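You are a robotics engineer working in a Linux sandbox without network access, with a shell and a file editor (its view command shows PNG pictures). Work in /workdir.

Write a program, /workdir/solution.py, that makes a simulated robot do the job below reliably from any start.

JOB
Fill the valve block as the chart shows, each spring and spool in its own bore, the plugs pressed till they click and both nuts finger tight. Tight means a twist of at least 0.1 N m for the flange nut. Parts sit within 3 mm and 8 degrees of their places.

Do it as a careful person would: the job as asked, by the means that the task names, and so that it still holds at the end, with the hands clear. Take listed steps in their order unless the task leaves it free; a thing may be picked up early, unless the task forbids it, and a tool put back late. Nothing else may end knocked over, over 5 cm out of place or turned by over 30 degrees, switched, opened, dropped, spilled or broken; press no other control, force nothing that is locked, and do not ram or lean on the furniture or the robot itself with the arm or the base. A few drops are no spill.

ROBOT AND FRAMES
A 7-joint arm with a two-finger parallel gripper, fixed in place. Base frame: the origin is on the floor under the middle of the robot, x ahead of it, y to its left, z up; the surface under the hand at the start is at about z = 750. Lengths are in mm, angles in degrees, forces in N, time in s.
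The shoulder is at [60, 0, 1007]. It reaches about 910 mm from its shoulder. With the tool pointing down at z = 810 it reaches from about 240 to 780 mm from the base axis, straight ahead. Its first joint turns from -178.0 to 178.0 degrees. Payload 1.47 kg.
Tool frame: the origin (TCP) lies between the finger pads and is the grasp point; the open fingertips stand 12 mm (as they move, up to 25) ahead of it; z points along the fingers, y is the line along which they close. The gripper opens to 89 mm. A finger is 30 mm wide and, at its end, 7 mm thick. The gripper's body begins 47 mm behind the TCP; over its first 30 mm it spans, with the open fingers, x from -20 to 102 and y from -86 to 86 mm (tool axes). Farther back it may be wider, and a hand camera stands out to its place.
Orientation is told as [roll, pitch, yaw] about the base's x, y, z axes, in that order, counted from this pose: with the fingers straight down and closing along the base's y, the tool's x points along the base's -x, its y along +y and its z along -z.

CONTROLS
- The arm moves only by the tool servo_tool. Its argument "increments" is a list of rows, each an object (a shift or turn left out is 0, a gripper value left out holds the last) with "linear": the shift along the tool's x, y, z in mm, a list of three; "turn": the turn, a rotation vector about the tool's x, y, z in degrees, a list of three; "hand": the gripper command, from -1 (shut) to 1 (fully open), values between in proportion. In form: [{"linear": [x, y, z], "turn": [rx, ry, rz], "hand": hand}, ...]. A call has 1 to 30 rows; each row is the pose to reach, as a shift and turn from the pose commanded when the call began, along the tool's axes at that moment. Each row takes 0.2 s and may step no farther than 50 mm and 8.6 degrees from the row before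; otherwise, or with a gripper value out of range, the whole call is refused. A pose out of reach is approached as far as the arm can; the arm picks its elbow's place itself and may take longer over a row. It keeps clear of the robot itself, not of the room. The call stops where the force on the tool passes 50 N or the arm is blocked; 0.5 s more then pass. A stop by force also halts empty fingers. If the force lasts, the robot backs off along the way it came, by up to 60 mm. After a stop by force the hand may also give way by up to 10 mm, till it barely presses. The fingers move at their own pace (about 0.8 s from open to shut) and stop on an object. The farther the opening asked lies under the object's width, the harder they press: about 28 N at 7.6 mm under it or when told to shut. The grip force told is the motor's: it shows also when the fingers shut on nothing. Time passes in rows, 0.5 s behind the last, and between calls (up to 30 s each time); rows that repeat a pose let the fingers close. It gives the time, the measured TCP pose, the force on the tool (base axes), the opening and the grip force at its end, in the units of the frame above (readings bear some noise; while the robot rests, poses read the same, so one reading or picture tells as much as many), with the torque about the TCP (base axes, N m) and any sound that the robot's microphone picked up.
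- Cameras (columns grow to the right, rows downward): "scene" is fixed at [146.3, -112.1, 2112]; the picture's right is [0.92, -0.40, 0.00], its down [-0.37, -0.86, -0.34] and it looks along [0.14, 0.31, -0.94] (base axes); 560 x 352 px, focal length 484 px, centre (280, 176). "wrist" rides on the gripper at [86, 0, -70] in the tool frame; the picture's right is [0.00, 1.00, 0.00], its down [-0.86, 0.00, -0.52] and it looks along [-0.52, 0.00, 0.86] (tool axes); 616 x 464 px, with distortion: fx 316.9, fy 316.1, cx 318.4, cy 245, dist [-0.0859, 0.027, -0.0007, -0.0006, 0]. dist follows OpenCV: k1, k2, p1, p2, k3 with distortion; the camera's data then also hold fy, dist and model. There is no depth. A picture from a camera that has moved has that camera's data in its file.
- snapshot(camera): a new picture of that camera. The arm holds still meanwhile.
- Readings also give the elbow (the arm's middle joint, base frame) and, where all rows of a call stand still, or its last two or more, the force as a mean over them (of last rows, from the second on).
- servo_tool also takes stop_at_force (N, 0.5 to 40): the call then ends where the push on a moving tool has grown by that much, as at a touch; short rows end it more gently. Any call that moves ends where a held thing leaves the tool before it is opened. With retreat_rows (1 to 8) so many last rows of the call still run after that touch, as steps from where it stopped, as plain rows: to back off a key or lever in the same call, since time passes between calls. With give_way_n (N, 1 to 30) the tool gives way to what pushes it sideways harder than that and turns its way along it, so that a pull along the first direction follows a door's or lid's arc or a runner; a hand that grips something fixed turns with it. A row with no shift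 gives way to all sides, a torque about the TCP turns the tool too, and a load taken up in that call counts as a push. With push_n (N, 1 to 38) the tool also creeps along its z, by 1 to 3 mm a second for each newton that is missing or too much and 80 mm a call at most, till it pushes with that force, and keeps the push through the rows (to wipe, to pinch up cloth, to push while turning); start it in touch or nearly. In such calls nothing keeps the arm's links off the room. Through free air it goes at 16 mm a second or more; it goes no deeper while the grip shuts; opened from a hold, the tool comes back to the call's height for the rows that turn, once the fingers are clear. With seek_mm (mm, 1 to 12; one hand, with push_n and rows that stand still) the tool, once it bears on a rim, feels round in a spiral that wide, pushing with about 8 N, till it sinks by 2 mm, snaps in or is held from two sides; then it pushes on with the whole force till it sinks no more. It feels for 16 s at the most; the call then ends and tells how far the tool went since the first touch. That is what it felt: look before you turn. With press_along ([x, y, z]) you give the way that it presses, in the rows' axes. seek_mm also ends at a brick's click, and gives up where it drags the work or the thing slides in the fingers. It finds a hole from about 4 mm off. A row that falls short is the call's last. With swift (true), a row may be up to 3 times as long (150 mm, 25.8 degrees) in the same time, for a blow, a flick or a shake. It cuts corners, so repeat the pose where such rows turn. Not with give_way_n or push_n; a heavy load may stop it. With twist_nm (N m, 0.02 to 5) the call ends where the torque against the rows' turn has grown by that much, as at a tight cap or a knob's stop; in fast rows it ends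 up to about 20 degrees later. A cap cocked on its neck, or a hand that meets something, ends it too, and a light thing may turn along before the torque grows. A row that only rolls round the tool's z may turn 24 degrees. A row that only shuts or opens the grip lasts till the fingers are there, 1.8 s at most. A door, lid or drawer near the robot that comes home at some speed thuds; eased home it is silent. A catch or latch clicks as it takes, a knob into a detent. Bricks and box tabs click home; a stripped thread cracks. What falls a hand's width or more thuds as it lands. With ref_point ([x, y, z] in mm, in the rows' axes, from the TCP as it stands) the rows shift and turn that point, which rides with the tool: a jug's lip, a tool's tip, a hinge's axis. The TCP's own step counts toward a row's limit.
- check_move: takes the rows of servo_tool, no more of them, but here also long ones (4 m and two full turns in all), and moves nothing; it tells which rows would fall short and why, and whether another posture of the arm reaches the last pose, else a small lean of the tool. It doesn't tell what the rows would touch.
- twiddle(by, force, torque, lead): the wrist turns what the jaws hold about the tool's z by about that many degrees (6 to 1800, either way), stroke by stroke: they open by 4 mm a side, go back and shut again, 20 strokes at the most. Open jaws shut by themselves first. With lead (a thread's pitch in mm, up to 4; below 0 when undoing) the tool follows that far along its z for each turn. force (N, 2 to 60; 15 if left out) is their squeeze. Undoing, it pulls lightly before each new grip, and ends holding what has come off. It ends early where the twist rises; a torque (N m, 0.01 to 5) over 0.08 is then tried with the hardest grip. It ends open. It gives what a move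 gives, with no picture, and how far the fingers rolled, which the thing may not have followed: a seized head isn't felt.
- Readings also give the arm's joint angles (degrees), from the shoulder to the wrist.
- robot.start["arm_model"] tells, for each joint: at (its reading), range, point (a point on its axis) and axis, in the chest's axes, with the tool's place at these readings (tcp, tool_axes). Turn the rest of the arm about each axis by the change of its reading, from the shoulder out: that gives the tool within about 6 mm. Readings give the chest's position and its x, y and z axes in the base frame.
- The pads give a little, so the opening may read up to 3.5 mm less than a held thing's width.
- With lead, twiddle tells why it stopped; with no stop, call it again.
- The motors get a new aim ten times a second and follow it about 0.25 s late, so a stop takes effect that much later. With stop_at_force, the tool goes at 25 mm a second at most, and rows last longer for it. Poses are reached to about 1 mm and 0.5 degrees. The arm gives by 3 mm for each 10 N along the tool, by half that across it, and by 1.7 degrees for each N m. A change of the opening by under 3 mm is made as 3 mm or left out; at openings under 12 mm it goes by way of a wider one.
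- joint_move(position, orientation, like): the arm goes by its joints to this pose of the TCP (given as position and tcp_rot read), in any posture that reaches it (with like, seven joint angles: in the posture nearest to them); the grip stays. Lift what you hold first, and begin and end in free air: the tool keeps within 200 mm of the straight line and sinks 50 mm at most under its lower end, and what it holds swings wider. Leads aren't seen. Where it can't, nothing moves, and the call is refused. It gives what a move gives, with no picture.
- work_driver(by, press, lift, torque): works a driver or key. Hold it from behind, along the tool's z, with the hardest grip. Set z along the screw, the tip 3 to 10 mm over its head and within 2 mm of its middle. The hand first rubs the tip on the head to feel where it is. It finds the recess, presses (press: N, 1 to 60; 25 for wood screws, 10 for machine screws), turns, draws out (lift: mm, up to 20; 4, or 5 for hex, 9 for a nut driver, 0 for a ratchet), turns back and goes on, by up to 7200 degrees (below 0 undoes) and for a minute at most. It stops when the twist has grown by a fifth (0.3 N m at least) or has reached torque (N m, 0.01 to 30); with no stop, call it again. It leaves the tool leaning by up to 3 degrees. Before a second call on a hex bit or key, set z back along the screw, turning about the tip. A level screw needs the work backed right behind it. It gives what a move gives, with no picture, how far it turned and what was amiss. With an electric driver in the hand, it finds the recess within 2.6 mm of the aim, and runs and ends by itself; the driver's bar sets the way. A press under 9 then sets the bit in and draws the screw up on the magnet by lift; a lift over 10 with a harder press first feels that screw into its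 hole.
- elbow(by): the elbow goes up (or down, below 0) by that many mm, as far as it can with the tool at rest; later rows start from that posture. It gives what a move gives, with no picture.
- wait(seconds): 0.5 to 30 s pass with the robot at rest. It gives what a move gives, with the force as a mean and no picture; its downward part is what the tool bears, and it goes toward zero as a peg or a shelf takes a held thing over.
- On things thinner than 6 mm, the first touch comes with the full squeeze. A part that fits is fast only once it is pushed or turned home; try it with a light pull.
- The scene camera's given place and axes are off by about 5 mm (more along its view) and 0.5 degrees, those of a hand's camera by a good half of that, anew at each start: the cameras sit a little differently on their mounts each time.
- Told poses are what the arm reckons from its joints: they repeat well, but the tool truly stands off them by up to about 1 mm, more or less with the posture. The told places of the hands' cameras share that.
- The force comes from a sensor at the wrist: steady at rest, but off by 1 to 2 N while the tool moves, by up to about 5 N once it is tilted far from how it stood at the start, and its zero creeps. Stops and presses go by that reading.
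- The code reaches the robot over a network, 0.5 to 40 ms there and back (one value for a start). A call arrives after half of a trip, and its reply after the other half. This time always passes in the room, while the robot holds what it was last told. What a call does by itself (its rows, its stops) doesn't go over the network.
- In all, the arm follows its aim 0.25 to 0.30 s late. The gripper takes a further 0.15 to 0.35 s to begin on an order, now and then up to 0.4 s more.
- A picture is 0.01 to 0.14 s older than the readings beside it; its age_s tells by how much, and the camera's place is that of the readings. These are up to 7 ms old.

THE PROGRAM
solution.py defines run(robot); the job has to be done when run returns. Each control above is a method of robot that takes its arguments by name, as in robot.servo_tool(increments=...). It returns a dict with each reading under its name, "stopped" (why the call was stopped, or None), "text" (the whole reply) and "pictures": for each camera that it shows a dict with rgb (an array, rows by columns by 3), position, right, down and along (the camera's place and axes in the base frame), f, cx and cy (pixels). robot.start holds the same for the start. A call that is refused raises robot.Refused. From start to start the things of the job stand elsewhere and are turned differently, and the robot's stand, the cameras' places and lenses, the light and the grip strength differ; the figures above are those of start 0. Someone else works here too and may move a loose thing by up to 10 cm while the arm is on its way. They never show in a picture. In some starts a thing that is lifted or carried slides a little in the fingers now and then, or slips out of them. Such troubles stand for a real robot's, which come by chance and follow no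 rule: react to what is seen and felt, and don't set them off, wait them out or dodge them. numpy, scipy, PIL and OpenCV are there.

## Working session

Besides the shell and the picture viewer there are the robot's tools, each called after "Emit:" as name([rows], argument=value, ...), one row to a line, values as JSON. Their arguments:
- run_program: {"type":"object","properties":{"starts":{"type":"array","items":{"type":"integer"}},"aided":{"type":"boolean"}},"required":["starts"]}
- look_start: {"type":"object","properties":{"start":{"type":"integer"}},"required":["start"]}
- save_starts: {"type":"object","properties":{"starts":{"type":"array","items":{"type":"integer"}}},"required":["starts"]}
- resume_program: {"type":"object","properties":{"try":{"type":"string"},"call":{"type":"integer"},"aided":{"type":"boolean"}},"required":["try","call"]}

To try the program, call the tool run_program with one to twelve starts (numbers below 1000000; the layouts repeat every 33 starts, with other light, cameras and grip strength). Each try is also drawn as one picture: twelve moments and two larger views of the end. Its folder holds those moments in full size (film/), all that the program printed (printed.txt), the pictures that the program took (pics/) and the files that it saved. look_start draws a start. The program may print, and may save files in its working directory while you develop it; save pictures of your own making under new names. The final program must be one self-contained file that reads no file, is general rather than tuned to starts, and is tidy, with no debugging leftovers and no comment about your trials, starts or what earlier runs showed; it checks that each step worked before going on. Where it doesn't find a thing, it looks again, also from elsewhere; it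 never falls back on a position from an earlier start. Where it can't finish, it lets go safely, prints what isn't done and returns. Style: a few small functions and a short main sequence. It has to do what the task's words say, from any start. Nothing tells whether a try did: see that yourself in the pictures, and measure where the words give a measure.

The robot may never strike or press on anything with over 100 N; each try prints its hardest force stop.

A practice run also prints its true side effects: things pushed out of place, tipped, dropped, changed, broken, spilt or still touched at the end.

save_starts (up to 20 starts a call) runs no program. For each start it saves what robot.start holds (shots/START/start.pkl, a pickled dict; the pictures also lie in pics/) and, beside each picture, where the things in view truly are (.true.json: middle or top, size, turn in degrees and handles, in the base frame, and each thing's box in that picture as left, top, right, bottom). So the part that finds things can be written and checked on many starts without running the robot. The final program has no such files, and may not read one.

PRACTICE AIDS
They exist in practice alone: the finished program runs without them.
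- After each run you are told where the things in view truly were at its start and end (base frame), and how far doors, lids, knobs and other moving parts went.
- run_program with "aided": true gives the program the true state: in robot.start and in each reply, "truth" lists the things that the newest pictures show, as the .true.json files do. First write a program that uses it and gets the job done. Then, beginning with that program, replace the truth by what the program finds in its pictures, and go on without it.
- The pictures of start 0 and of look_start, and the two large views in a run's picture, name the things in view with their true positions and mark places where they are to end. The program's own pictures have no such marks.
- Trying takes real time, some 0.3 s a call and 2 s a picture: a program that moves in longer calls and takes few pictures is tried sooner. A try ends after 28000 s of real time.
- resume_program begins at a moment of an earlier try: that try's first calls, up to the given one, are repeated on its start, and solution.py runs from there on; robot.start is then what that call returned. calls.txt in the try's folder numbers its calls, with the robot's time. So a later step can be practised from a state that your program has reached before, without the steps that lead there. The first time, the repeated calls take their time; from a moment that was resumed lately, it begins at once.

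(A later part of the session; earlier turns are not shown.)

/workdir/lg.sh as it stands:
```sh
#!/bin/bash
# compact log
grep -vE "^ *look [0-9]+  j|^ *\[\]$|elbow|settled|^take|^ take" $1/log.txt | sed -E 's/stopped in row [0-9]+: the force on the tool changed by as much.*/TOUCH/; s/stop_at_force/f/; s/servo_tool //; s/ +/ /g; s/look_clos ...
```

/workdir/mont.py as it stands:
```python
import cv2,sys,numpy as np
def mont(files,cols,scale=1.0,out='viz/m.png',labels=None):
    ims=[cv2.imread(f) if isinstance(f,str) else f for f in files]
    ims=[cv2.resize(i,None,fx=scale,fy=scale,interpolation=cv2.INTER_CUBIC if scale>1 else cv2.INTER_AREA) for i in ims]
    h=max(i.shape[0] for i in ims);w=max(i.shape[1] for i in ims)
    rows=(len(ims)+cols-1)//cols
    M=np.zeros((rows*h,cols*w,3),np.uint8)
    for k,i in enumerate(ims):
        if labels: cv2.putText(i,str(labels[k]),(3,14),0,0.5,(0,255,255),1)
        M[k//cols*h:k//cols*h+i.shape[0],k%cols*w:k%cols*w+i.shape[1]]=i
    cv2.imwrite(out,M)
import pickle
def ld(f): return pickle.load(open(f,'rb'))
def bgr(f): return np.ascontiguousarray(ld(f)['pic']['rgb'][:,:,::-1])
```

```bash
cd /workdir && cat src/d_parts.py src/e_bench.py src/f_find.py
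```

```text
# ---------------------------------------------------------------- the parts

RING = heading(np.arange(0.0, 360.0, 15.0))


@dataclass(frozen=True)
class Round:
    """A kind of turned part: the length and diameter of each step, from its lower end up."""
    name: str
    colour: str
    steps: tuple
    hole: float = 0.0

    @cached_property
    def sections(self):
        """Each step's lower end, upper end and radius, counted from the part's middle."""
        lengths, diameters = np.array(self.steps, float).T
        ends = np.cumsum(lengths) - lengths.sum() / 2
        return np.c_[ends - lengths, ends, diameters / 2]

    @property
    def length(self):
        return 2 * self.sections[-1, 1]

    @property
    def width(self):
        """The diameter by which it is held."""
        return self.steps[-1][1]

    @cached_property
    def solids(self):
        return [np.vstack([r * RING + low * UP, r * RING + high * UP]) for low, high, r in self.sections]

    def contains(self, points):
        radius = np.interp(points[..., 2], self.sections[:, :2].ravel(), self.sections[:, 2].repeat(2), 0, 0)
        return np.hypot(points[..., 0], points[..., 1]) < radius - 0.1

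    def edges(self, eye):
        """Points on its rims and flanks as an eye sees them, and the piece of edge that each stands for."""
        side, around = unit(np.cross(UP, eye + 1e-6)), np.cross(UP, RING) * 2 * np.pi / len(RING)
        rims = [(z, r) for low, high, r in self.sections for z in (low, high)]
        rims += [(z, self.hole / 2) for z in (-self.length / 2, self.length / 2) if self.hole]
        points, pieces = [r * RING + z * UP for z, r in rims], [r * around for z, r in rims]
        for (low, high, r), sign in itertools.product(self.sections, (-1, 1)):
            ticks = np.linspace(low, high, 2 * int((high - low) / 2.5) + 3)[1::2]
            points.append(sign * r * side + np.outer(ticks, UP))
            pieces.append(np.tile(UP * (high - low) / len(ticks), (len(ticks), 1)))
        return np.vstack(points), np.vstack(pieces)


class Bar:
    """The retaining bar, its x along its length."""
    name, colour, length, width, span, hole = "retaining bar", "black", 5.0, 26.0, 188.0, 11.0
    sections = np.array([[-length / 2, length / 2, width / 2]])
    solids = [grid(np.linspace(-span / 2, span / 2, 25), (-width / 2, width / 2), (-length / 2, length / 2))]

    def contains(self, points):
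        return np.all(abs(points) < self.solids[0].max(0) - 0.1, -1)

    def edges(self, eye):
        edges = [((x, y, 0), (4, 0, 0)) for x in range(-88, 89, 8) for y in (-self.width / 2, self.width / 2)]
        edges += [((x, y, 0), (0, 6, 0)) for x in (-self.span / 2, self.span / 2) for y in range(-6, 7, 3)]
        edges += [((x, 0, 0) + self.hole / 2 * way, np.cross(UP, way) * 3) for x in STUD_X for way in RING]
        points, pieces = np.array(edges, float).transpose(1, 0, 2)
        return points + UP * self.length / 2 * np.sign(eye[2]), pieces


def spring(colour, diameter, length):
    return Round(colour + " spring", colour, ((length, diameter),), diameter - 3.0)


def spool(name, colour, diameter, lengths):
    """A spool from the lengths of its nose and then of its lands and grooves in turn."""
    return Round(name + " spool", colour, tuple(zip(lengths, itertools.cycle((diameter - 5.0, diameter)))))


# What the chart shows for bores 1 to 4.
SPRINGS = (spring("purple", 13.6, 22), spring("blue", 16.8, 26), spring("yellow", 12.0, 20), spring("green", 15.2, 24))
SPOOLS = (spool("gold", "yellow", 14.4, (5, 8.5, 16.5, 13)), spool("silver", "white", 17.6, (5, 6, 8, 4.7, 4.3, 11)),
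          spool("red", "red", 12.8, (5, 9, 17.4, 13.6)), spool("black", "black", 16.0, (5, 6.5, 8.5, 4.7, 4.8, 11.5)))
PLUG = Round("bore plug", "white", ((8, 20), (12, 24)), 4.5)
NUT = Round("flange nut", "yellow", ((2, 17), (9, 13.6)), 7.5)
BAR = Bar()


@dataclass(eq=False)
class Part:
    """A part somewhere, its pose's z toward the end that belongs on top."""
    kind: object
    pose: Pose
    score: float = 0.0

    @property
    def axis(self):
        return self.pose.axes[:, 2]

    @property
    def solids(self):
        return [self.pose.out(solid) for solid in self.kind.solids]

    @property
    def points(self):
        return np.vstack(self.solids)

    def shifted(self, by):
        return Part(self.kind, self.pose.shifted(by))

    def outline(self, eye):
        """Its edges that an eye sees: points, pieces of edge and, on the silhouette, short steps inward."""
        eye = self.pose.into(eye)
        points, pieces = self.kind.edges(eye)
        sight = np.geomspace(0.3, 45.0, 14)[:, None] * unit(eye - points)[:, None]
        seen = ~self.kind.contains(points[:, None] + sight).any(1)
        points, pieces, sight = points[seen], pieces[seen], np.hstack([sight[seen], -sight[seen]])
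        across = max(1.2, np.linalg.norm(eye) / 140.0) * unit(np.cross(pieces, eye - points))
        left, right = (self.kind.contains((points + s * across)[:, None] + sight).any(1) for s in (1, -1))
        inward = across * (1.0 * left - right)[:, None]
        return self.pose.out(points), pieces @ self.pose.axes.T, inward @ self.pose.axes.T


# ---------------------------------------------------------------- the bench as a map of heights

# The station's boxes and its neighbours' charts in the block's frame: middle, half size and height.
FIXTURES = [(0, 0, 118, 31, 6), (0, 0, *BLOCK_HALF, BLOCK_HEIGHT), (0, 0, 98, 16, 38),
            (-220, -75, 100, 16, 4), (-220, -75, 84, 16, 20), (-220, -150, 100, 16, 4), (-220, -150, 84, 16, 10),
            (225, -75, 80, 22.5, 3), (165, -75, 3, 18, 12), (285, -75, 3, 18, 12),
            (-640, 360, 85, 120, 320), (630, 290, 85, 190, 320)]
# Its bolt heads, pillars and studs: middle, radius and height.
POSTS = ([(x, y, 6, 11) for x in (-106, 106) for y in (-21, 21)] + [(x, 0, 5, 32) for x in (-98, 98)]
         + [(x, y, 5, 8) for x in (-312, -128) for y in (-75, -150)]
         + [(x, 0, 11, BLOCK_HEIGHT + PILLAR_HEIGHT) for x in STUD_X]
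         + [(x, 0, 4, BLOCK_HEIGHT + STUD_HEIGHT) for x in STUD_X])
BENCH_FRONT = -250.0
MAP_X, MAP_Y = np.arange(-700.0, 700.0), np.arange(-320.0, 480.0)


def disc(radius):
    return cv2.getStructuringElement(cv2.MORPH_ELLIPSE, (2 * radius + 1, 2 * radius + 1))


class Relief:
    """The height of the highest thing over each square millimetre round the block."""

    def __init__(self, block, heights=None):
        self.block = block
        self.heights = np.full((len(MAP_Y), len(MAP_X)), TABLE_Z, np.float32) if heights is None else heights

    def cells(self, points):
        return np.rint(self.block.into(points)[..., :2] - [MAP_X[0], MAP_Y[0]]).astype(np.int32)

    def under(self, points):
        cells = self.cells(points)
        return self.heights[cells[..., 1].clip(0, len(MAP_Y) - 1), cells[..., 0].clip(0, len(MAP_X) - 1)]

    def headroom(self, points):
        return np.min(points[..., 2] - self.under(points), -1)

    def plus(self, solids):
        """This relief with convex solids added, each given by its corners."""
        heights = self.heights.copy()
        for corners in solids:
            top = cv2.fillConvexPoly(np.zeros_like(heights), cv2.convexHull(self.cells(corners)), corners[:, 2].max())
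            np.maximum(heights, top, out=heights)
        return Relief(self.block, heights)

    @lru_cache(8)
    def widened(self, by):
        return Relief(self.block, cv2.dilate(self.heights, disc(by)))

    def hides(self, points, eye):
        sight = points[:, None] + np.geomspace(6.0, 120.0, 14)[:, None] * unit(eye - points)[:, None]
        return self.headroom(sight) < -2.0


def station_relief(block):
    foot = block.shifted(UP * (TABLE_Z - block.at[2]))
    boxes = [grid((x - dx, x + dx), (y - dy, y + dy), [h]) for x, y, dx, dy, h in FIXTURES]
    posts = [r * RING + [x, y, h] for x, y, r, h in POSTS]
    return Relief(block).plus([foot.out(corners) for corners in boxes + posts])


def mosaic(views, block, images, height):
    """The least that any view's image shows over each cell of the map, at a height over the bench."""
    points = plane(block, MAP_X[::2], MAP_Y[::2], height - BLOCK_HEIGHT)
    layers = [np.where(view.sample(view.clear, points) > 0.99, view.sample(image, points), np.inf)
              for view, image in zip(views, images)]
    return np.nan_to_num(np.min(layers, 0), posinf=0.0).astype(np.float32)


def chart_solids(views, block):
    """The chart's stand and leaning board, found by the bright strip along its front."""
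    bright = mosaic(views, block, [cv2.morphologyEx(v.rgb.min(2), cv2.MORPH_CLOSE, disc(6)) for v in views], 3.0)
    x, y = np.meshgrid(np.arange(-240, 241, 2.0), np.arange(-30, 31, 2.0))
    strip = ((abs(x) < 210) & (y > 0)).astype(np.float32)
    score, angle, middle = match_pattern(bright, strip, np.arange(-40.0, 40.0))
    if score < 0.7:
        raise Trouble("the chart's stand was not found")
    front = Pose(block.out([*(2.0 * middle + [MAP_X[0], MAP_Y[0]]), -BLOCK_HEIGHT]), block.axes @ turn(UP * angle))
    return [front.out(grid((-213, 213), (y - 3, 200), [min(62 + 1.73 * y, 318)])) for y in range(0, 156, 5)]


def clutter_solids(views, known):
    """Generous prisms round whatever else stands on the bench and is wider than a part."""
    odd = [cv2.morphologyEx(v.colours["vivid"] + v.colours["white"], cv2.MORPH_CLOSE, disc(3)) for v in views]
    spots = cv2.resize(mosaic(views, known.block, odd, 12.0), known.heights.shape[::-1]) > 0.4
    spots &= (known.widened(10).heights == TABLE_Z) & (MAP_Y > BENCH_FRONT + 15)[:, None]
    spots = cv2.morphologyEx(spots.astype(np.uint8), cv2.MORPH_OPEN, np.ones((27, 27)))
    lines = cv2.findContours(cv2.dilate(spots, disc(5)), cv2.RETR_EXTERNAL, cv2.CHAIN_APPROX_SIMPLE)[0]
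    corners = [line[:, 0] + [MAP_X[0], MAP_Y[0]] for line in lines]
    return [known.block.out(np.c_[xy, np.full(len(xy), 45.0 - BLOCK_HEIGHT)]) for xy in corners]


# ---------------------------------------------------------------- finding parts

LIKELY, SURE = 0.33, 0.55


def fit_scores(part, views, relief, shifts):
    """How well the part's edges and colour agree with the pictures, for each of some shifts of the part."""
    edges, colour, edge_length, rim_length = np.zeros(len(shifts)), np.zeros(len(shifts)), 40.0, 25.0
    for view in views:
        points, pieces, inward = part.outline(view.camera.at)
        seen = view.sample(view.clear, points[None])[0] * ~relief.hides(points, view.camera.at) > 0.5
        if not seen.any():
            continue
        points, pieces, inward = points[seen], pieces[seen], inward[seen]
        dx, dy = (view.pixels(points + pieces / 2) - view.pixels(points - pieces / 2)).T
        step = view.pixels(points + inward) - view.pixels(points)
        length = np.hypot(dx, dy) + 1e-6
        pixels, image = view.pixels(points + shifts[:, None]), view.colours[part.kind.colour]
        edges += np.einsum("nkc,kc->n", read(view.edges, pixels), np.c_[dy * dy - dx * dx, -2 * dx * dy] / length[:, None])
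        colour += (read(image, pixels + step) - read(image, pixels - step)) @ length
        edge_length, rim_length = edge_length + length.sum(), rim_length + length @ inward.any(1)
    return edges / edge_length + 0.5 * colour / rim_length


def best_shift(part, views, relief, shifts):
    scores = fit_scores(part, views, relief, shifts)
    return Part(part.kind, part.pose.shifted(shifts[scores.argmax()]), scores.max())


def best(parts):
    return max(parts, key=lambda part: part.score)


def refine(part, views, relief, steps=(1.2, 0.6, 0.3)):
    """Moves the part, and turns it unless it is round and upright, till its outline fits best."""
    for step in steps:
        near = grid(*[(-step, 0.0, step)] * 3)
        part = best_shift(part, views, relief, grid(*[step * np.arange(-2, 3)] * 3))
        if part.kind is BAR or abs(part.axis[2]) < 0.99:
            angle = step * (0.5 if part.kind is BAR else 3.0)
            for way in [UP] if part.kind is BAR else [UP, unit(np.cross(UP, part.axis))]:
                part = best(best_shift(Part(part.kind, part.pose.turned(way * angle * n)), views, relief, near)
                            for n in range(-2, 3))
    return part


def resting(kind, at, axes, relief):
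    """A part set down at a place on what is under most of it."""
    part = Part(kind, Pose(at, axes))
    under = np.median(relief.under(at + np.outer(np.linspace(-0.3, 0.3, 7) * kind.length, part.axis)))
    return Part(kind, part.pose.shifted(UP * (under - part.points[:, 2].min())))


def settled(part, views, relief):
    """The part on what bears it, moved to where the pictures show it at that height."""
    gap = relief.headroom(part.points) if part.kind is not BAR else 0.0
    if abs(part.axis[2]) > 0.99 or abs(part.axis[2]) < 0.12:
        rest = resting(part.kind, part.pose.at, turn(swing(part.axis, unit(part.axis * ([0, 0, 1] if abs(part.axis[2]) > 0.9 else [1, 1, 0])))) @ part.pose.axes, relief)
        if abs(rest.pose.at[2] - part.pose.at[2]) < 3.0:
            part = rest
    for step in (0.5, 0.15):
        part = best_shift(part, views, relief, grid(*[step * np.arange(-4, 5)] * 2, [0.0]))
    return part


def postures(kind, toppled):
    if not toppled:
        return [np.eye(3)]
    both_ends = kind not in SPRINGS
    lying = [turn(UP * angle) @ turn([0.0, 90.0, 0.0]) for angle in np.arange(0.0, 360 if both_ends else 180, 15.0)]
    return lying + [turn([180.0, 0.0, 0.0])] * both_ends


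def nearest_views(views, at, count=4):
    seeing = [view for view in views if view.sample(view.clear, at[None, None])[0, 0] > 0.5]
    return sorted(seeing, key=lambda view: np.linalg.norm(view.camera.at - at))[:count]


def borne(part, relief):
    """The part with its score lowered if nothing seems to bear it."""
    points = part.points
    afloat = min(abs(points[:, 2].min() - relief.under(points)).min(), abs(relief.headroom(points)), 8.0)
    return replace(part, score=part.score - 0.004 * afloat ** 2)


def fit_part(kind, at, views, relief, toppled, reach=12.0):
    """The best fit of a kind of part near a place, either upright or in any other posture."""
    views = nearest_views(views, at)
    shifts = grid(*[np.linspace(-reach, reach, 13)] * 2, [0.0])
    fits = [best_shift(resting(kind, at, axes, relief), views, relief, shifts) for axes in postures(kind, toppled)]
    fits.sort(key=lambda fit: -fit.score)
    return best(borne(refine(fit, views, relief, (1.2, 0.6)), relief) for fit in fits[:3])


def colour_spots(kind, views, relief, height, count):
    """The places at a height over the bench where the views agree most on a small spot of the kind's colour."""
    points = plane(relief.block, MAP_X[::2], MAP_Y[::2], height - BLOCK_HEIGHT)
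    body = relief.block.out(grid((-94, 94), (-24, 24), (-BLOCK_HEIGHT, 6)))
    total, weight = 0.0, 0.3
    for view in views:
        clear = view.clear * (1 - view.mask([body]))
        total, weight = total + view.sample(view.colours[kind.colour] * clear, points), weight + view.sample(clear, points)
    spots = cv2.GaussianBlur(total / weight, (0, 0), 2.0) - cv2.GaussianBlur(total / weight, (0, 0), 8.0)
    spots *= (relief.heights[::2, ::2] < TABLE_Z + 40) & (MAP_Y[::2] > BENCH_FRONT)[:, None] & (abs(MAP_X[::2]) < 560)
    peaks = (spots == cv2.dilate(spots, disc(5))) & (spots > 0.04)
    return points[peaks][np.argsort(-spots[peaks])[:count]]


def overlap(a, b):
    """Whether two parts would be in each other's way, seen from above."""
    hulls = [cv2.convexHull((p.points + 2.0 * unit(p.pose.at - p.points))[:, :2].astype(np.float32)) for p in (a, b)]
    return cv2.intersectConvexConvex(*hulls)[0] > 0


def assign(fits, wanted, known):
    """One fit for as many wanted kinds as possible, each at a place of its own, with the best scores in all."""
    sites = []
    for fit in sorted(fits, key=lambda part: -part.score):
        if fit.score > LIKELY and not any(overlap(fit, part) for part in known):
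            site = next((site for site in sites if overlap(fit, site[0])), None)
            sites.append([fit]) if site is None else site.append(fit)
    table = [[next((fit for fit in site if fit.kind is kind), None) for site in sites] for kind in wanted]
    gains = [[fit.score - LIKELY if fit else 0.0 for fit in row] for row in table]
    return [table[i][j] for i, j in zip(*linear_sum_assignment(gains, maximize=True)) if table[i][j]]


def lacking(wanted, parts):
    return list((Counter(wanted) - Counter(part.kind for part in parts)).elements())


def find_parts(wanted, views, relief, known):
    """Those of the wanted round parts that the views show beside the known parts."""
    fits, sure = [], []
    for toppled in (False, True):
        for kind in dict.fromkeys(lacking(wanted, sure)):
            for at in colour_spots(kind, views, relief, kind.width / 2 if toppled else kind.length - 2, 10):
                if all(np.linalg.norm((at - part.pose.at)[:2]) > 12.0 for part in known + sure):
                    fits.append(fit_part(kind, at, views, relief, toppled))
        found = assign(fits, wanted, known)
        sure = [part for part in found if part.score > SURE]
    return found


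def find_bar(views, relief):
    """The bar, from the longest strip of its colour, or None."""
    levels = [mosaic(views, relief.block, [v.colours[BAR.colour] for v in views], h) for h in (5.0, 17.0)]
    x, y = np.meshgrid(np.arange(-104, 105, 2.0), np.arange(-22, 23, 2.0))
    strip = ((abs(x) < BAR.span / 2) & (abs(y) < BAR.width / 2)).astype(np.float32)
    image = np.pad(200 * np.maximum(*levels), ((150, 150), (0, 0)))
    score, angle, middle = match_pattern(image, strip, np.arange(0.0, 180.0, 3.0))
    at = relief.block.out([*(2.0 * (middle - [0, 150]) + [MAP_X[0], MAP_Y[0]]), -BLOCK_HEIGHT])
    poses = [Pose(at + UP * height, relief.block.axes @ turn(UP * angle)) for height in (2.5, 14.5)]
    bar = best(refine(Part(BAR, pose), nearest_views(views, at), relief, (2.0, 1.2, 0.6)) for pose in poses)
    return bar if bar.score > LIKELY else None
```

```bash
cd /workdir && cat src/g_plan.py src/h_cell.py src/h_handle.py src/h_job.py
```

```text
# ---------------------------------------------------------------- planning grips, looks and ways

MOST_LEAN = 56.0
BERTH = 10


@dataclass
class Move:
    """A way to take a part to a goal: its pose in the tool's frame, and the camera's side at either end."""
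    part: Part
    goal: Part
    grip: Pose
    pick_side: float
    place_side: float
    cost: float


def sides(part):
    """The bearings that the camera may have while the jaws close level across the part."""
    if part.kind is not BAR and abs(part.axis[2]) < 0.99:
        return bearing(part.axis) + np.array([0.0, 180.0])
    return bearing(part.pose.axes[:, 0]) + np.arange(0.0, 360.0, 180.0 if part.kind is BAR else 15.0)


def tilt_of(grip):
    """The angle of a held part's axis, from straight back toward the camera."""
    return np.degrees(np.arctan2(grip.axes[0, 2], -grip.axes[2, 2]))


def lean_for(part, tilt, side):
    return wrap(tilt - np.degrees(np.arctan2(part.axis @ heading(side), part.axis[2])))


def hand_at(part, grip, side):
    """The tool pose that has the part in this grip, the camera near this side."""
    side = min(sides(part), key=lambda other: abs(wrap(other - side)))
    axes = tool_axes(side, lean_for(part, tilt_of(grip), side))
    return Pose(part.pose.at - axes @ grip.at, axes)


@lru_cache
def grips(kind, tilt):
    """The part's axes in the tool frame, the places of its middle at which the pads hold it, and their costs."""
    axes, tip = turn([0.0, -tilt, 0.0]) @ TOOL_DOWN, tip_ahead(kind.width)

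    def on_pads(points, rim):
        return (abs(points[..., 0]) < PAD_HALF - 1.5 - rim) & (points[..., 2] < tip - rim) & (points[..., 2] > tip - 26)

    middles = grid(np.arange(-30.0, 31.0, 2.0), [0.0], tip + np.arange(-24.0, 22.0))
    lands = np.concatenate([np.arange(a + 0.25, b, 0.5) for a, b, r in kind.sections if 2 * r == kind.width])
    line = middles[:, None] + np.outer(lands, axes[:, 2])
    touch = on_pads(line, 0.0)
    contact = touch.sum(1) * 0.5
    aside = abs(np.sum(line[..., 0] * touch, 1)) / np.maximum(touch.sum(1), 1)
    skin = np.vstack(kind.solids)
    fouled = on_pads(middles[:, None] + skin[abs(skin[:, 1]) > kind.width / 2 + 0.3] @ axes.T, -0.9).any(1)
    good = (contact >= min(6.0, kind.length)) & ~fouled
    costs = 0.25 * np.maximum(min(12.0, len(lands) * 0.5 - 2.0) - contact, 0.0) + 0.05 * aside + 0.02 * middles[:, 2]
    return axes, middles[good], costs[good] - 0.02 * middles[:, 2].min()


def lean_cost(lean):
    return 0.035 * abs(lean) + 0.01 * max(-lean, 0.0) if abs(lean) < MOST_LEAN else np.inf


def hand_costs(part, tilt, middles, relief):
    """For each grip, the least cost of having the hand round the part, and the camera's side for that."""
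    table = np.full((len(sides(part)), len(middles)), np.inf)
    for row, side in zip(table, sides(part)):
        lean = lean_for(part, tilt, side)
        axes = tool_axes(side, lean)
        roll = roll_share(Pose(part.pose.at, axes))
        if abs(lean) < MOST_LEAN and roll < 1.0:
            at = part.pose.at - middles @ axes.T
            span = np.maximum(stretch(at, axes), stretch(at + 10.0 * UP, axes))
            row[:] = lean_cost(lean) + 0.5 * roll ** 2 + np.interp(span, [600, 630, FULL_STRETCH], [0, 0.5, 2], right=np.inf)
            offsets, index = np.unique(np.rint((at - part.pose.at) @ heading(side)), return_inverse=True)
            hands = (part.pose.at + np.outer(offsets, heading(side)))[:, None] + hand_points(part.kind.width + PLAY) @ axes.T
            for berth, cost in ((1, np.inf), (3, 1.5), (7, 0.4)):
                room = relief.widened(berth).headroom(hands)[index] + at[:, 2] - part.pose.at[2]
                row += np.where(room < 1.8, cost, 0.0)
    return table.min(0), sides(part)[table.argmin(0)]


def plan_move(part, goal, relief, square=False):
    """The cheapest move of a part to a goal, or None. A square grip has the part on the tool's own axis."""
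    def least(tilt):
        return sum(min(lean_cost(lean_for(end, tilt, side)) for side in sides(end)) for end in (part, goal))

    move = Move(part, goal, None, 0.0, 0.0, np.inf)
    for tilt in sorted([0.0] if square else np.arange(-180.0, 180.0, 7.5), key=least):
        if least(tilt) >= move.cost:
            break
        axes, middles, costs = grips(part.kind, tilt)
        pick, pick_sides = hand_costs(part, tilt, middles, relief)
        place, place_sides = hand_costs(goal, tilt, middles, relief)
        costs = costs + pick + place + np.where(square & (middles[:, 0] != 0.0), np.inf, 0.0)
        i = costs.argmin()
        if costs[i] < move.cost:
            move = Move(part, goal, Pose(middles[i], axes), pick_sides[i], place_sides[i], costs[i])
    return move if move.grip else None


def first_move(part, goals, relief, square=False):
    """The move to the first of the goals that has one, or None. A lying spring may go in either way up."""
    parts = [part]
    if part.kind in SPRINGS and abs(part.axis[2]) < 0.99:
        parts.append(Part(part.kind, Pose(part.pose.at, part.pose.axes * [1, -1, -1])))
    for goal in goals:
        moves = list(filter(None, (plan_move(each, goal, relief, square) for each in parts)))
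        if moves:
            return min(moves, key=lambda move: move.cost)
    return None


def spare_places(kind, relief):
    """The part at a free and handy spot of the bench: upright, and then lying with its top toward the robot."""
    spots = plane(relief.block, np.arange(-360.0, 361.0, 10.0), np.arange(-190.0, -50.0, 10.0), -BLOCK_HEIGHT).reshape(-1, 3)
    free = cv2.distanceTransform((relief.heights == TABLE_Z).astype(np.uint8), cv2.DIST_L2, 3)
    room = np.minimum(free[tuple(relief.cells(spots).T[::-1])], 65.0)
    at = spots[np.argmax(room - 0.1 * abs(np.linalg.norm((spots - SHOULDER)[:, :2], axis=1) - 500.0))]
    if kind is BAR:
        return [resting(kind, relief.block.out([225.0, -75.0, 0.0]), relief.block.axes, relief).shifted(9.0 * UP)]
    lying = [turn(UP * (bearing(SHOULDER - at) + angle)) @ turn([0.0, 90.0, 0.0]) for angle in (0.0, 90.0, -90.0)]
    return [resting(kind, at, axes, relief) for axes in [np.eye(3)] + lying]


def plan_looks(part, relief, gap):
    """Two tool poses from which the camera sees a part close up, well apart and unhidden."""
    options = []
    nearest = 240.0 if part.kind is BAR else 175.0
    for farther, slant, side in grid((0, 50, 110, 180), (CAMERA_SLANT, 12.0, -10.0), range(-120, 121, 30)):
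        pose = camera_pose(part.pose.at, nearest + farther, bearing(part.pose.at - SHOULDER) + side, slant)
        if can_reach(pose) and relief.widened(BERTH).headroom(pose.out(hand_points(gap))) > BERTH + 2:
            eye = pose.out(CAMERA_AT)
            cost = 0.01 * (farther - slant) + 0.002 * abs(side) + 3.0 * relief.hides(part.points, eye).mean()
            options.append((cost, unit(eye - part.pose.at), pose))
    if not options:
        raise Trouble(f"there is no room to look at the {part.kind.name}")
    pair = min(itertools.combinations_with_replacement(options, 2),
               key=lambda two: two[0][0] + two[1][0] + 0.05 * max(45.0 - np.linalg.norm(swing(two[0][1], two[1][1])), 0.0))
    return [pose for _, _, pose in pair]


def plan_way(start, end, shape, relief):
    """Rows of poses between two sets of polar numbers on which points of the tool keep a berth from everything."""
    for height, radius in grid((0, 900, 950, 1010, 1100), (1000, 560, 420)):
        up, down = (np.r_[q[:2], max(q[2], height), q[3:]] for q in (start, end))
        corners = [start, up] + [np.r_[min(q[0], radius), q[1:]] for q in (up, down)] + [down, end]
        legs = [(a, b) for a, b in itertools.pairwise(corners) if not np.allclose(a, b)]
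        if all(relief.widened(BERTH - 2).headroom(pose.out(shape)) > BERTH - 2 for a, b in legs for pose in arc(a, b, 3)):
            return [pose for a, b in legs for pose in [drawn_in(from_polar(a))] + arc(a, b)]
    raise Trouble("there is no free way for the hand")


# ---------------------------------------------------------------- the work place

# The spots of the bench, in the block's frame, over which the camera takes stock.
STATIONS = np.array([(110, -140), (330, -140), (310, 60), (110, 60), (-90, 60), (-300, 60), (-310, -140), (-110, -140)])


def wide_views(arm):
    """Pictures in which to look for the block: the scene camera's, then the hand's from high up."""
    yield View(arm.robot.start["pictures"]["scene"])
    for angle in (30.0, -20.0, 80.0, -70.0):
        yield arm.look_from(camera_pose(SHOULDER * [1, 1, 0] + 500.0 * heading(angle) + TABLE_Z * UP, 480.0, angle))


def find_block(arm):
    """The block's frame. The same pictures tell how the wrist camera sits on its mount."""
    radius, angle = arm.polar()[:2]
    arm.follow(arc(arm.polar(), np.array([min(radius, 420.0), angle, 1100.0, 0.0, 0.0, 0.0])))
    for rough in filter(None, map(spot_block, wide_views(arm))):
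        views = [arm.look_from(camera_pose(rough.at, 270.0, bearing(rough.axes[:, 1])))]
        block = spot_block(views[0])
        if block:
            block = fit_block(views, block)[0]
            for side, x in ((0.0, -30.0), (0.0, 70.0), (180.0, 0.0)):
                views.append(arm.look_from(Pose(block.out([x, 0.0, 123.0]), tool_axes(bearing(block.axes[:, 0]) + side))))
            block, error, share = fit_block(views, block, True, (12, 8, 4, 2, 2))
            if share > 0.6:
                arm.mount_error = error
                return block
    raise Trouble("the valve block was not found")


class Cell:
    """The arm, with what is known of the block, the fixed things round it and the loose parts."""

    def __init__(self, arm):
        self.arm, self.block = arm, find_block(arm)
        self.fixed = station_relief(self.block)
        self.wanted = [*SPRINGS, *SPOOLS, *[PLUG] * len(BORE_X), BAR, *[NUT] * len(STUD_X)]
        self.loose, self.mistaken, self.held, self.gap = [], [], None, OPEN
        self.surveys, self.mapped = 0, False

    def relief(self, without=None):
        return self.fixed.plus([solid for part in self.loose if part is not without for solid in part.solids])

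    def shape(self, gap=None):
        """Points on the hand, at its present opening and at another, and on what it holds."""
        hands = [hand_points(g) for g in {self.gap, gap or self.gap}]
        return np.vstack(hands + ([self.held.points] if self.held else []))

    def above(self, pose, least=0.0, gap=None):
        """The lowest pose over this one at which the hand keeps its berth."""
        relief, shape = self.relief().widened(BERTH), self.shape(gap)
        poses = (drawn_in(pose.shifted(UP * lift)) for lift in itertools.count(least, 4.0))
        return next(pose for pose in poses if relief.headroom(pose.out(shape)) > BERTH)

    def plumb(self, goal, step, **options):
        """Moves straight up or down to a pose; tells how far over it the tool ended."""
        drop = self.arm.aim.at[2] - goal.at[2]
        heights = np.linspace(drop, 0.0, int(abs(drop) / step) + 2)
        self.arm.follow([drawn_in(goal.shifted(UP * height)) for height in heights], **options)
        return self.arm.pose.at[2] - goal.at[2]

    def lower(self, goal, force=4.0):
        """Feels its way down to a pose, slowly at the end; tells how far over it the tool ended."""
        near = goal.shifted(UP * min(10.0, self.arm.aim.at[2] - goal.at[2]))
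        if self.plumb(near, 5.0, stop_at_force=force) > 1.5:
            return self.arm.pose.at[2] - goal.at[2]
        return self.plumb(goal, 1.5, stop_at_force=force)

    def rise(self, least=0.0):
        start = self.arm.aim
        lift = self.above(start, least).at[2] - start.at[2]
        heights = [h for h in (2.0, 5.0, 10.0) if h < lift] + list(np.arange(lift, 10.0, -15.0)[::-1])
        if lift > 0:
            self.arm.follow([drawn_in(start.shifted(UP * height)) for height in heights + [lift]])

    def travel(self, goal, gap=None):
        """Goes to a pose by a free way, setting the opening meanwhile."""
        for _ in range(2):
            self.rise()
            self.check_hold()
            if abs(self.arm.reading["joint angles"][2]) > 30.0:
                self.arm.note(self.arm.robot.elbow(by=150))
            way = plan_way(self.arm.polar(), to_polar(goal), self.shape(gap), self.relief())
            self.gap = gap or self.gap
            if self.arm.follow(way, gap):
                return self.check_hold()
        raise Trouble("the hand did not get where it was going")

    def check_hold(self):
        if self.held and not -3.0 < self.arm.gap - self.held.kind.width < 2.2:
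            name, self.held = self.held.kind.name, None
            raise Trouble(f"the {name} is not in the fingers")

    def look_from(self, pose, gap=None):
        self.travel(pose, gap)
        return self.arm.look()

    def touch_off(self):
        """Measures by how much the arm misjudges its height, by touching the block's top."""
        pose = Pose(self.block.at + UP * tip_ahead(24.0), tool_axes(bearing(self.block.axes[:, 1])))
        self.travel(self.above(pose, gap=24.0), 24.0)
        error = self.lower(pose.shifted(-4.0 * UP), 3.0) - 4.0
        self.arm.height_error = error if abs(error) < 3.0 else 0.0
        self.arm.note(self.arm.reading)

    def survey(self):
        """Looks over the whole bench, from other spots each time, and takes stock of the loose parts."""
        shift = 40.0 * heading(135.0 * self.surveys)[:2] * (self.surveys > 0)
        spots = self.block.out(np.c_[STATIONS + shift, np.full(len(STATIONS), -BLOCK_HEIGHT)])
        self.surveys += 1
        views = [self.look_from(camera_pose(spot, 330.0, bearing(self.block.axes[:, 1])), OPEN) for spot in spots]
        if not self.mapped:
            self.fixed = self.fixed.plus(chart_solids(views, self.block))
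            self.fixed, self.mapped = self.fixed.plus(clutter_solids(views, self.fixed)), True
        bars = list(filter(None, [find_bar(views, self.fixed)])) if BAR in self.wanted else []
        kinds = [kind for kind in self.wanted if kind is not BAR]
        self.loose = bars + find_parts(kinds, views, self.fixed, bars + self.mistaken)


# ---------------------------------------------------------------- taking and setting down

def look_closely(cell, part):
    """The part as two close pictures show it, or None if it isn't there."""
    gap = part.kind.width + PLAY
    views = [cell.look_from(pose, gap) for pose in plan_looks(part, cell.relief(), gap)]
    if part.kind is BAR:
        seen = refine(part, views, cell.fixed)
    else:
        rivals = {kind for kind in cell.wanted if kind.colour == part.kind.colour and kind is not BAR}
        fits = [fit_part(kind, part.pose.at, views, cell.fixed, toppled) for kind in rivals for toppled in (False, True)]
        seen = settled(refine(best(fits), views, cell.fixed, (0.3,)), views, cell.fixed)
    return seen if seen.kind is part.kind and seen.score > LIKELY else None


def locate(cell, kind):
    """A loose part of this kind, freshly seen. The bench is searched anew if none is where it was."""
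    for _ in range(4):
        for part in [part for part in cell.loose if part.kind is kind]:
            seen = look_closely(cell, part)
            cell.loose.remove(part)
            if seen:
                cell.loose.append(seen)
                return seen
            cell.mistaken.append(part)
        cell.survey()
    raise Trouble(f"the {kind.name} was not found")


def take(cell, move):
    """Picks a part up as planned, after a last look from just above it."""
    arm, part, gap = cell.arm, move.part, move.part.kind.width + PLAY
    view = cell.look_from(cell.above(hand_at(part, move.grip, move.pick_side), 45.0, gap), gap)
    if cell.fixed.hides(part.points, view.camera.at).mean() < 0.3:
        part = settled(part, [view], cell.fixed)
        if part.score < LIKELY:
            raise Trouble(f"the {part.kind.name} is no longer where it was")
    if cell.lower(hand_at(part, move.grip, move.pick_side)) > 2.0:
        raise Trouble(f"the fingers met something on their way to the {part.kind.name}")
    arm.grip(0.0)
    cell.loose = [other for other in cell.loose if other.pose.at is not move.part.pose.at]
    cell.held = Part(part.kind, Pose(arm.pose.into(part.pose.at) * [1, 0, 1], move.grip.axes))
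    cell.check_hold()
    cell.rise()


def let_go(cell):
    """Opens the fingers a little and lifts them clear."""
    cell.arm.grip(cell.gap)
    cell.held = None
    cell.rise(25.0)


def set_down(cell, move):
    pose = hand_at(move.goal, cell.held.pose, move.place_side)
    cell.travel(cell.above(pose))
    cell.lower(pose.shifted(-1.0 * UP), 2.5)
    cell.loose.append(move.goal)
    let_go(cell)


def fetch(cell, goals):
    """Takes a part in a grip that suits the first possible goal, setting it down elsewhere first if need be."""
    kind = goals[0].kind
    for _ in range(4):
        part = locate(cell, kind)
        relief = cell.relief(without=part)
        move = first_move(part, goals, relief, square=kind is NUT)
        if move:
            take(cell, move)
            return move
        move = first_move(part, spare_places(kind, relief), relief)
        if not move:
            break
        take(cell, move)
        set_down(cell, move)
    raise Trouble(f"there is no way to take hold of the {kind.name}")


# ---------------------------------------------------------------- the job

def place(cell, kind, x, height):
    """A part upright on the block's middle line, its lower end this far over the block's top."""
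    return Part(kind, Pose(cell.block.out([x, 0.0, height + kind.length / 2]), cell.block.axes))


def bring(cell, goals):
    """Fetches a part and holds it over its goal; gives the tool's pose for that goal."""
    move = fetch(cell, goals)
    pose = hand_at(move.goal, cell.held.pose, move.place_side)
    view = cell.look_from(cell.above(pose))
    return move.goal, pose, view


def drop_in(cell, kind, x):
    goal, pose, view = bring(cell, [place(cell, kind, x, height) for height in (-6.0, -4.0, -2.0, 0.0, 2.0, 4.0)])
    short = cell.lower(pose.shifted(-3.0 * UP), 3.0) - 3.0
    let_go(cell)
    return True


def press_plug(cell, kind, x):
    goal, pose, view = bring(cell, [place(cell, kind, x, -8.0)])
    cell.lower(pose, 3.0)
    arm = cell.arm
    arm.note(arm.robot.servo_tool(increments=[{}] * 10, push_n=30, seek_mm=2, press_along=(-UP @ arm.aim.axes).tolist()))
    let_go(cell)
    cell.fixed = cell.fixed.plus(goal.solids)
    return True


def lay_bar(cell, kind, x):
    goal, pose, view = bring(cell, [place(cell, kind, x, 21.0)])
    cell.lower(pose.shifted(-11.0 * UP), 2.0)
    let_go(cell)
    cell.fixed = cell.fixed.plus(place(cell, kind, x, PILLAR_HEIGHT).solids)
    return True


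def screw_on(cell, kind, x):
    goal, pose, view = bring(cell, [place(cell, kind, x, STUD_HEIGHT)])
    cell.lower(pose.shifted(-4.0 * UP), 3.0)
    for _ in range(4):
        reading = cell.arm.note(cell.arm.robot.twiddle(by=1080, lead=1.25, torque=0.15))
        if reading["stopped"]:
            break
    let_go(cell)
    cell.fixed = cell.fixed.plus(place(cell, kind, x, 17.0).solids)
    return True


def steps():
    for x, spring, spool in zip(BORE_X, SPRINGS, SPOOLS):
        yield from ((drop_in, spring, x), (drop_in, spool, x))
    yield from ((press_plug, PLUG, x) for x in BORE_X)
    yield lay_bar, BAR, 0.0
    yield from ((screw_on, NUT, x) for x in STUD_X)


def run(robot):
    cell = Cell(Arm(robot))
    cell.survey()
    cell.touch_off()
    for step, kind, x in steps():
        for attempt in range(4):
            try:
                if step(cell, kind, x):
                    break
            except Trouble as trouble:
                print(trouble)
                if cell.held:
                    return
                let_go(cell)
        else:
            return
        cell.wanted.remove(kind)
    cell.rise(100.0)
```

View /workdir/start0/pics/000_scene.png

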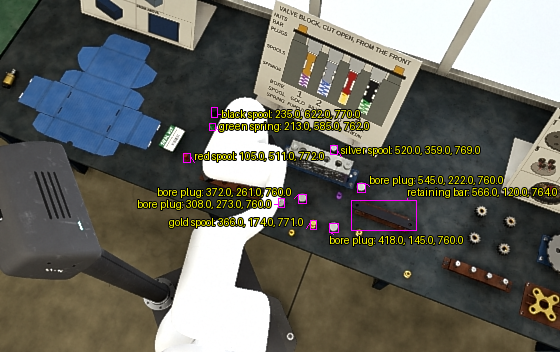

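```bash
cd /workdir && ls runs | tail -8; ls runs/015_start7 | head -30; cat dev.py; ./lg.sh runs/015_start7 180 | head -150
```

```text
011_start32
012_start0
013_start0
013_start27
014_start0
014_start7
015_start0
015_start7
calls.txt
film
film.png
log.txt
map.pkl
pics
printed.txt
solution.py
v001.pkl
v002.pkl
v003.pkl
v004.pkl
v005.pkl
v006.pkl
v007.pkl
v008.pkl
v009.pkl
v010.pkl
v011.pkl
v012.pkl
v013.pkl
v014.pkl
v015.pkl
v016.pkl
v017.pkl
v018.pkl
v019.pkl
v020.pkl
v021.pkl
v022.pkl
import pickle,numpy as np,cv2,glob
from lib import *
from mont import mont
np.set_printoptions(precision=2,suppress=True,linewidth=200)
def mkview(d):
    v=View.__new__(View);v.__dict__.update(d);v.camera=Pose(**d['camera']);v.tool=Pose(**d['tool']);return v
def survey(path):
    s=pickle.load(open(path,'rb'));return [mkview(d) for d in s['views']],Pose(**s['block']),s['truth']
def B(im): return np.ascontiguousarray(im[:,:,::-1])
def lv(p): return mkview(pickle.load(open(p,'rb')))
def tri(vs,uvs):
    A=np.zeros((3,3));b=np.zeros(3)
    for c,u in zip(vs,uvs):
        v=c.rays(u)[0];M=np.eye(3)-np.outer(v,v);A+=M;b+=M@c.camera.at
    return np.linalg.solve(A,b)
def spath(i): return glob.glob(f'/workdir/runs/0[01][019]_start{i}/survey.pkl')[-1]
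def draw(v,parts,at=None,size=80,k=3,gamma=0.7,R=None):
    u=v.pixels(parts[0].pose.at if at is None else at).round()
    im=cv2.resize(B(cv2.getRectSubPix((255*(v.rgb/255)**gamma).astype(np.uint8),(size+1,size+1),tuple(map(float,u)))),None,fx=k,fy=k,interpolation=cv2.INTER_CUBIC)
    for p in parts:
        pts=p.outline(v.camera.at)[0]
        for q in (v.pixels(pts)-u+size/2+0.5)*k-0.5: cv2.circle(im,tuple(map(int,q.round())),0,(0,255,0),1)
    return im
KINDS={k.name:k for k in SPRINGS+SPOOLS+(PLUG,NUT,BAR)}
def found(i):
    b,F,H=pickle.load(open(f'/workdir/viz/found{i}.pkl','rb'))
    return b,[Part(KINDS[f.kind.name],f.pose,f.score) for f in F],H
survey [-0.34 4.65 -1.02 0.1 -0.04 0.13 2.16] [559.15 210.4 834. ]
 <retaining bar [224.6 -74. -69.5] ax1.00 s0.93 err[-0.2 0.9 0. ]t0>
 <purple spring [-140.6 86.6 -70.6] ax1.00 s0.80 err[-0. -0.1 2.4]t0>
 <blue spring [-33.4 -86. -69.2] ax1.00 s0.80 err[ 0.2 -0.1 1.8]t0>
 <yellow spring [ -59.4 -132. -71.6] ax1.00 s0.69 err[0.2 1. 2.4]t0>
 <green spring [-166.8 -208.6 -70.2] ax1.00 s0.74 err[-0.2 0.5 1.8]t0>
 <gold spool [-118.6 -194.6 -61.3] ax1.00 s0.82 err[-0.3 0.3 1.2]t0>
 <silver spool [ 68.8 -138.6 -63.3] ax1.00 s0.83 err[-0.6 0.8 1.2]t0>
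 <red spool [-210.6 22.6 -60.3] ax1.00 s0.83 err[-0.9 -0. 1.2]t0>
 <black spool [-288. -214. -63.5] ax1.00 s0.69 err[-0.4 0.7 0. ]t0>
 <bore plug [ 100.6 -234.6 -73.4] ax1.00 s0.99 err[0.4 0.2 0.6]t0>
 <bore plug [ 383.4 -194.8 -73.4] ax1.00 s0.89 err[-0.3 0.3 0.6]t0>
 <bore plug [ -2.6 70. -72.8] ax1.00 s0.88 err[ 0.2 -0.1 1.2]t0>
 <bore plug [184.6 9.4 -73.4] ax1.00 s0.83 err[ 0.3 -0.2 0.6]t0>
 <flange nut [ 166.8 -163.2 -79.1] ax1.00 s0.78 err[-0.3 0.9 -0.6]t0>
 <flange nut [ 96. 84.6 -77.9] ax1.00 s0.70 err[-0.4 0.3 0.6]t0>
 . {'f': 3.0} [-0.2 -0.5 25.1] [0.0, -0.2, 0.6] [0.01, 0.03, 0.0] gap 23.9 TOUCH
lower -> 4.47
drop_in( purple spring -54.00) call 40 t66
 lc -> <purple spring [-140.3 86.6 -73. ] ax1.00 s0.82 err[-0. -0.4 0. ]t0>
 <move c0.9 lean 0/0 side 120/-180 grip 8,-3 goal [-54. -0. 5.]>
 lower -> -0.85
 look 16 held off [ 0.8 -0.1 0.3] tilt [1] gap 14.1 j [ 18 -8 58 -57]
 . {'f': 3.0} [-46.1 -0.1 25. ] [0.0, -0.2, 0.7] [0.04, 0.0, 0.0] gap 14.1 TOUCH
 lower -> 1.46
 in block: []
drop_in -> True
drop_in( gold spool -54.00) call 63 t104
 lc -> <gold spool [-118.1 -195. -62.5] ax1.00 s0.72 err[-0.6 -0.1 0. ]t0>
 <move c0.5 lean 0/0 side 135/-180 grip 0,-1 goal [-54. -0. 15.5]>
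 lower -> -0.16
 look 21 held off [0.6 0.2 0.1] tilt [0] gap 14.4 j [ 29 -13 61 -54]
 lower -> -1.00
 in block: [('gold spoo', [-51.6, 1.8], 813.0, 10)]
drop_in -> True
drop_in( blue spring -18.00) call 88 t144
 lc -> <blue spring [-33.4 -86.3 -71. ] ax1.00 s0.81 err[-0.1 -0.1 0. ]t0>
 <move c0.4 lean 0/0 side 135/120 grip 0,-5 goal [-18. -0. 7.]>
 lower -> 0.27
 look 26 held off [ 1. -0.3 0. ] tilt [0] gap 16.7 j [ 31 -14 56 4]
 lower -> 0.60
 in block: [('gold spoo', [-53.6, 0.8], 781.0, 0), ('blue spri', [-17.6, 0.8], 764.0, 0)]
drop_in -> True
drop_in( silver spool -18.00) call 113 t185
 lc -> <silver spool [ 69.3 -139. -64.5] ax1.00 s0.76 err[-0.9 0.4 0. ]t0>
 <move c0.3 lean 0/0 side 105/120 grip 0,-11 goal [-18. -0. 13.5]>
 lower -> -0.22
 look 31 held off [ 1.2 -0.5 -0.2] tilt [0] gap 17.7 j [ 5 -2 55 -4]
 lower -> 0.80
 in block: [('gold spoo', [-53.6, 0.8], 781.0, 0), ('blue spri', [-17.6, 0.8], 764.0, 0), ('silver sp', [-17.6, 0.8], 785.0, 0)]
drop_in -> True
drop_in( yellow spring 18.00) call 136 t220
 lc -> <yellow spring [ -58.6 -132.6 -74. ] ax1.00 s0.59 err[-0.4 0.3 0. ]t0>
 <move c0.4 lean 0/0 side 120/105 grip 0,-2 goal [18. 0. 4.]>
 lower -> -0.10
 look 36 held off [ 0.5 -0.1 0.2] tilt [1] gap 12.3 j [-2 1 53 6]
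 lower -> 1.20
 in block: [('blue spri', [-17.6, 0.8], 764.0, 0), ('silver sp', [-17.6, 0.8], 785.0, 0)]
drop_in -> True
drop_in( red spool 18.00) call 158 t255
 lc -> <red spool [-210.2 22.6 -61.5] ax1.00 s0.81 err[-0.9 -0.5 0. ]t0>
 <move c0.4 lean 0/0 side 135/105 grip 0,-5 goal [18. 0. 16.5]>
 lower -> -0.12
 look 41 held off [ 0.5 -0.4 -0.4] tilt [0] gap 12.7 j [ 0 0 55 6]
 lower -> -0.40
 in block: [('blue spri', [-17.6, 0.8], 764.0, 0), ('silver sp', [-17.6, 0.8], 785.0, 0), ('red spool', [18.4, 0.9], 779.0, 0)]
drop_in -> True
drop_in( green spring 54.00) call 180 t292
 lc -> <green spring [-165.8 -208.4 -72. ] ax1.00 s0.80 err[-0. -0.4 0. ]t0>
 <move c0.9 lean 0/0 side 135/-180 grip -8,-4 goal [54. 0. 6.]>
 lower -> -0.25
 look 46 held off [ 1.3 -0. -0.3] tilt [0] gap 15.2 j [ -1 0 54 -72]
 lower -> 1.18
 in block: [('red spool', [18.4, 0.9], 779.0, 0)]
drop_in -> True
drop_in( black spool 54.00) call 202 t328
 lc -> <black spool [-287.4 -213.2 -63.5] ax1.00 s0.71 err[0.4 0.1 0. ]t0>
 <move c0.6 lean 0/0 side 150/-180 grip 0,0 goal [54. 0. 14.5]>
 lower -> -0.34
 look 51 held off [ 1.6 -0.3 -0. ] tilt [0] gap 16.0 j [-13 4 56 -75]
 lower -> -0.20
 in block: [('red spool', [18.4, 0.9], 779.0, 0), ('black spo', [56.4, 1.9], 813.0, 11)]
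drop_in -> True
press_plug( bore plug -54.00) call 224 t366
 lc -> <bore plug [ 101.1 -235.1 -74. ] ax1.00 s0.87 err[-0.1 -0.3 0. ]t0>
 <move c0.7 lean 0/0 side 120/-180 grip 4,-0 goal [-54. -0. 2.]>
 lower -> 0.30
 look 56 held off [ 0.4 0.2 -0.1] tilt [0, 0, 0, 0] gap 23.6 j [ -2 1 58 -63]
 . {'f': 3.0} [-48.8 0.5 32.7] [1.6, -1.9, -1.4] [-0.02, -0.01, 0.0] gap 23.6 TOUCH
 lower -> 5.32
 . {'push_n': 30, 'seek_mm': 2} [-48.8 0.7 25.2] [1.0, -1.4, -0.4] [0.0, 0.15, 0.05] gap 23.6 stopped in row 10: it sank and bears again, or is held from two sides; the commanded p
 ['stopped in row 10: it sank and bears again, or is held from two sides; the commanded pose is now the measured one']
 in block: [('gold spoo', [-53.6, 0.8], 781.0, 0), ('blue spri', [-17.6, 0.8], 764.0, 0), ('silver sp', [-17.6, 0.8], 785.0, 0), ('bore plug', [-53.6, 0.8], 826.0, 0)]
press_plug -> True
press_plug( bore plug -18.00) call 247 t423
 lc -> <bore plug [ 383.7 -195.4 -74. ] ax1.00 s0.91 err[-0.9 0. 0. ]t0>
 <move c0.5 lean 0/0 side 60/165 grip 0,-0 goal [-18. -0. 2.]>
 lower -> 0.30
 look 61 held off [ 0.9 -0.2 0.1] tilt [0, 0, 0, 0] gap 23.9 j [ -1 0 54 -50]
 . {'f': 3.0} [-17. -0.2 33.8] [0.4, -1.1, -0.3] [0.01, 0.06, 0.02] gap 23.9 TOUCH
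 lower -> 6.40
 . {'push_n': 30, 'seek_mm': 2} [-17. 0.5 25.2] [1.0, -0.2, -0.1] [-0.03, 0.05, 0.01] gap 23.6 stopped in row 10: it sank and bears again, or is held from two sides; the commanded 
 ['stopped in row 10: it sank and bears again, or is held from two sides; the commanded pose is now the measured one']
 in block: [('gold spoo', [-53.6, 0.8], 781.0, 0), ('blue spri', [-17.6, 0.8], 764.0, 0), ('silver sp', [-17.6, 0.8], 785.0, 0), ('red spool', [18.4, 0.9], 779.0, 0), ('bore plug',
press_plug -> True
press_plug( bore plug 18.00) call 272 t467
 lc -> <bore plug [ -2.2 69.5 -74. ] ax1.00 s0.77 err[-0.3 -0.5 0. ]t0>
 <move c0.9 lean 0/0 side -105/165 grip 0,-0 goal [18. 0. 2.]>
 lower -> -1.00
 look 66 held off [0.8 0.2 0.2] tilt [0, 0, 0, 0] gap 23.9 j [ 8 -3 54 -52]
 . {'f': 3.0} [18.1 0.4 31.9] [0.8, -0.5, -1.0] [0.01, -0.03, 0.02] gap 23.9 TOUCH
 lower -> 4.50
 . {'push_n': 30, 'seek_mm': 2} [17.7 0.6 27.3] [2.3, -1.1, -1.9] [0.08, 0.19, -0.01] gap 23.9 stopped in row 10: it sank and bears again, or is held from two sides; the commanded 
 ['stopped in row 10: it sank and bears again, or is held from two sides; the commanded pose is now the measured one']
 in block: [('blue spri', [-17.6, 0.8], 764.0, 0), ('silver sp', [-17.6, 0.8], 785.0, 0), ('red spool', [18.4, 0.9], 779.0, 0), ('black spo', [56.4, 1.9], 813.0, 11), ('bore plug',
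press_plug -> True
press_plug( bore plug 54.00) call 295 t510
 lc -> <bore plug [185.1 8.8 -74. ] ax1.00 s0.86 err[-0.4 -0.7 0. ]t0>
 <move c0.8 lean 0/0 side 90/-180 grip -4,-0 goal [54. 0. 2.]>
 lower -> 0.20
 look 71 held off [ 0.4 0. -0.1] tilt [0, 0, 0, 0] gap 23.9 j [ 5 -1 54 -71]
 . {'f': 3.0} [49.7 0.9 56.7] [0.2, 0.2, -0.7] [-0.01, 0.02, 0.0] gap 23.9 TOUCH
 lower -> 29.40
 . {'push_n': 30, 'seek_mm': 2} [50.4 0.5 27.6] [0.2, -0.5, -0.9] [0.05, 0.02, 0.01] gap 23.9 stopped in row 10: it sank and bears again, or is held from two sides; the commanded p
 ['stopped in row 10: it sank and bears again, or is held from two sides; the commanded pose is now the measured one']
 in block: [('red spool', [18.4, 0.9], 779.0, 0), ('black spo', [53.4, 0.9], 783.0, 0), ('bore plug', [18.4, 0.9], 826.0, 0), ('bore plug', [54.4, 0.9], 827.0, 0)]
press_plug -> True
lay_bar( retaining bar 0.00) call 317 t552
 lc -> <retaining bar [224.9 -74.3 -69.5] ax1.00 s0.97 err[-0.5 0.6 0. ]t0>
 <move c0.5 lean 0/0 side 0/-180 grip 0,-10 goal [ 0. 0. 23.5]>
 lower -> -0.13
 look 76 held off [ 0.5 0.4 -0.1] tilt [0] gap 25.6 j [ 4 -2 55 -66]
 . {'f': 2.0} [ 0.1 0.9 41. ] [-0.1, -0.4, -2.1] [-0.02, -0.01, 0.0] gap 25.6 TOUCH
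 lower -> 13.90
 in block: [('blue spri', [-17.6, 0.8], 764.0, 0), ('silver sp', [-17.6, 0.8], 785.0, 0), ('red spool', [18.4, 0.9], 779.0, 0), ('retaining', [0.4, 0.9], 846.0, 0), ('bore plug', [
lay_bar -> True
screw_on( flange nut -80.00) call 340 t594
 lc -> <flange nut [ 167.6 -163.2 -78.5] ax1.00 s0.76 err[-0.3 0.1 0. ]t0>
 <move c0.4 lean 0/0 side 90/120 grip 0,-2 goal [-80. 0. 30.5]>
 lower -> -0.05
 look 81 held off [ 0.6 -0.2 0.2] tilt [0, 0] gap 14.4 j [14 -7 60 5]
 . {'f': 3.0} [-79.5 -0.2 53.4] [0.3, 0.0, -0.1] [0.01, 0.02, 0.0] gap 12.7 TOUCH
 lower -> 3.80
 . twiddle {'by': 1080, 'lead': 1.25, 'torque': 0.15} [-79.5 0.5 50.3] [0.2, -0.2, -0.6] [0.06, 0.03, 0.0] gap 21.3 {'fingers rolled': 1060.0, 'strokes': 7} 
 . twiddle {'by': 1080, 'lead': 1.25, 'torque': 0.15} [-78.7 -0.4 47.4] [-0.1, -0.1, -0.6] [0.05, 0.0, -0.01] gap 21.3 {'fingers rolled': 900.0, 'strokes': 6} 
 . twiddle {'by': 1080, 'lead': 1.25, 'torque': 0.15} [-79.5 0.7 46.5] [-0.1, -0.1, -0.4] [0.05, 0.0, 0.0] gap 21.3 the twist at the wrist rose to the torque asked for {'fingers ro
 in block: [('gold spoo', [-53.6, 0.8], 781.0, 0), ('bore plug', [-53.6, 0.8], 826.0, 0), ('flange nu', [-79.6, 0.7], 851.0, 0)]
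screw_on -> True
screw_on( flange nut 80.00) call 365 t784
 lc -> <flange nut [ 96.4 84.8 -78.5] ax1.00 s0.72 err[-0.3 -0.2 0. ]t0>
```

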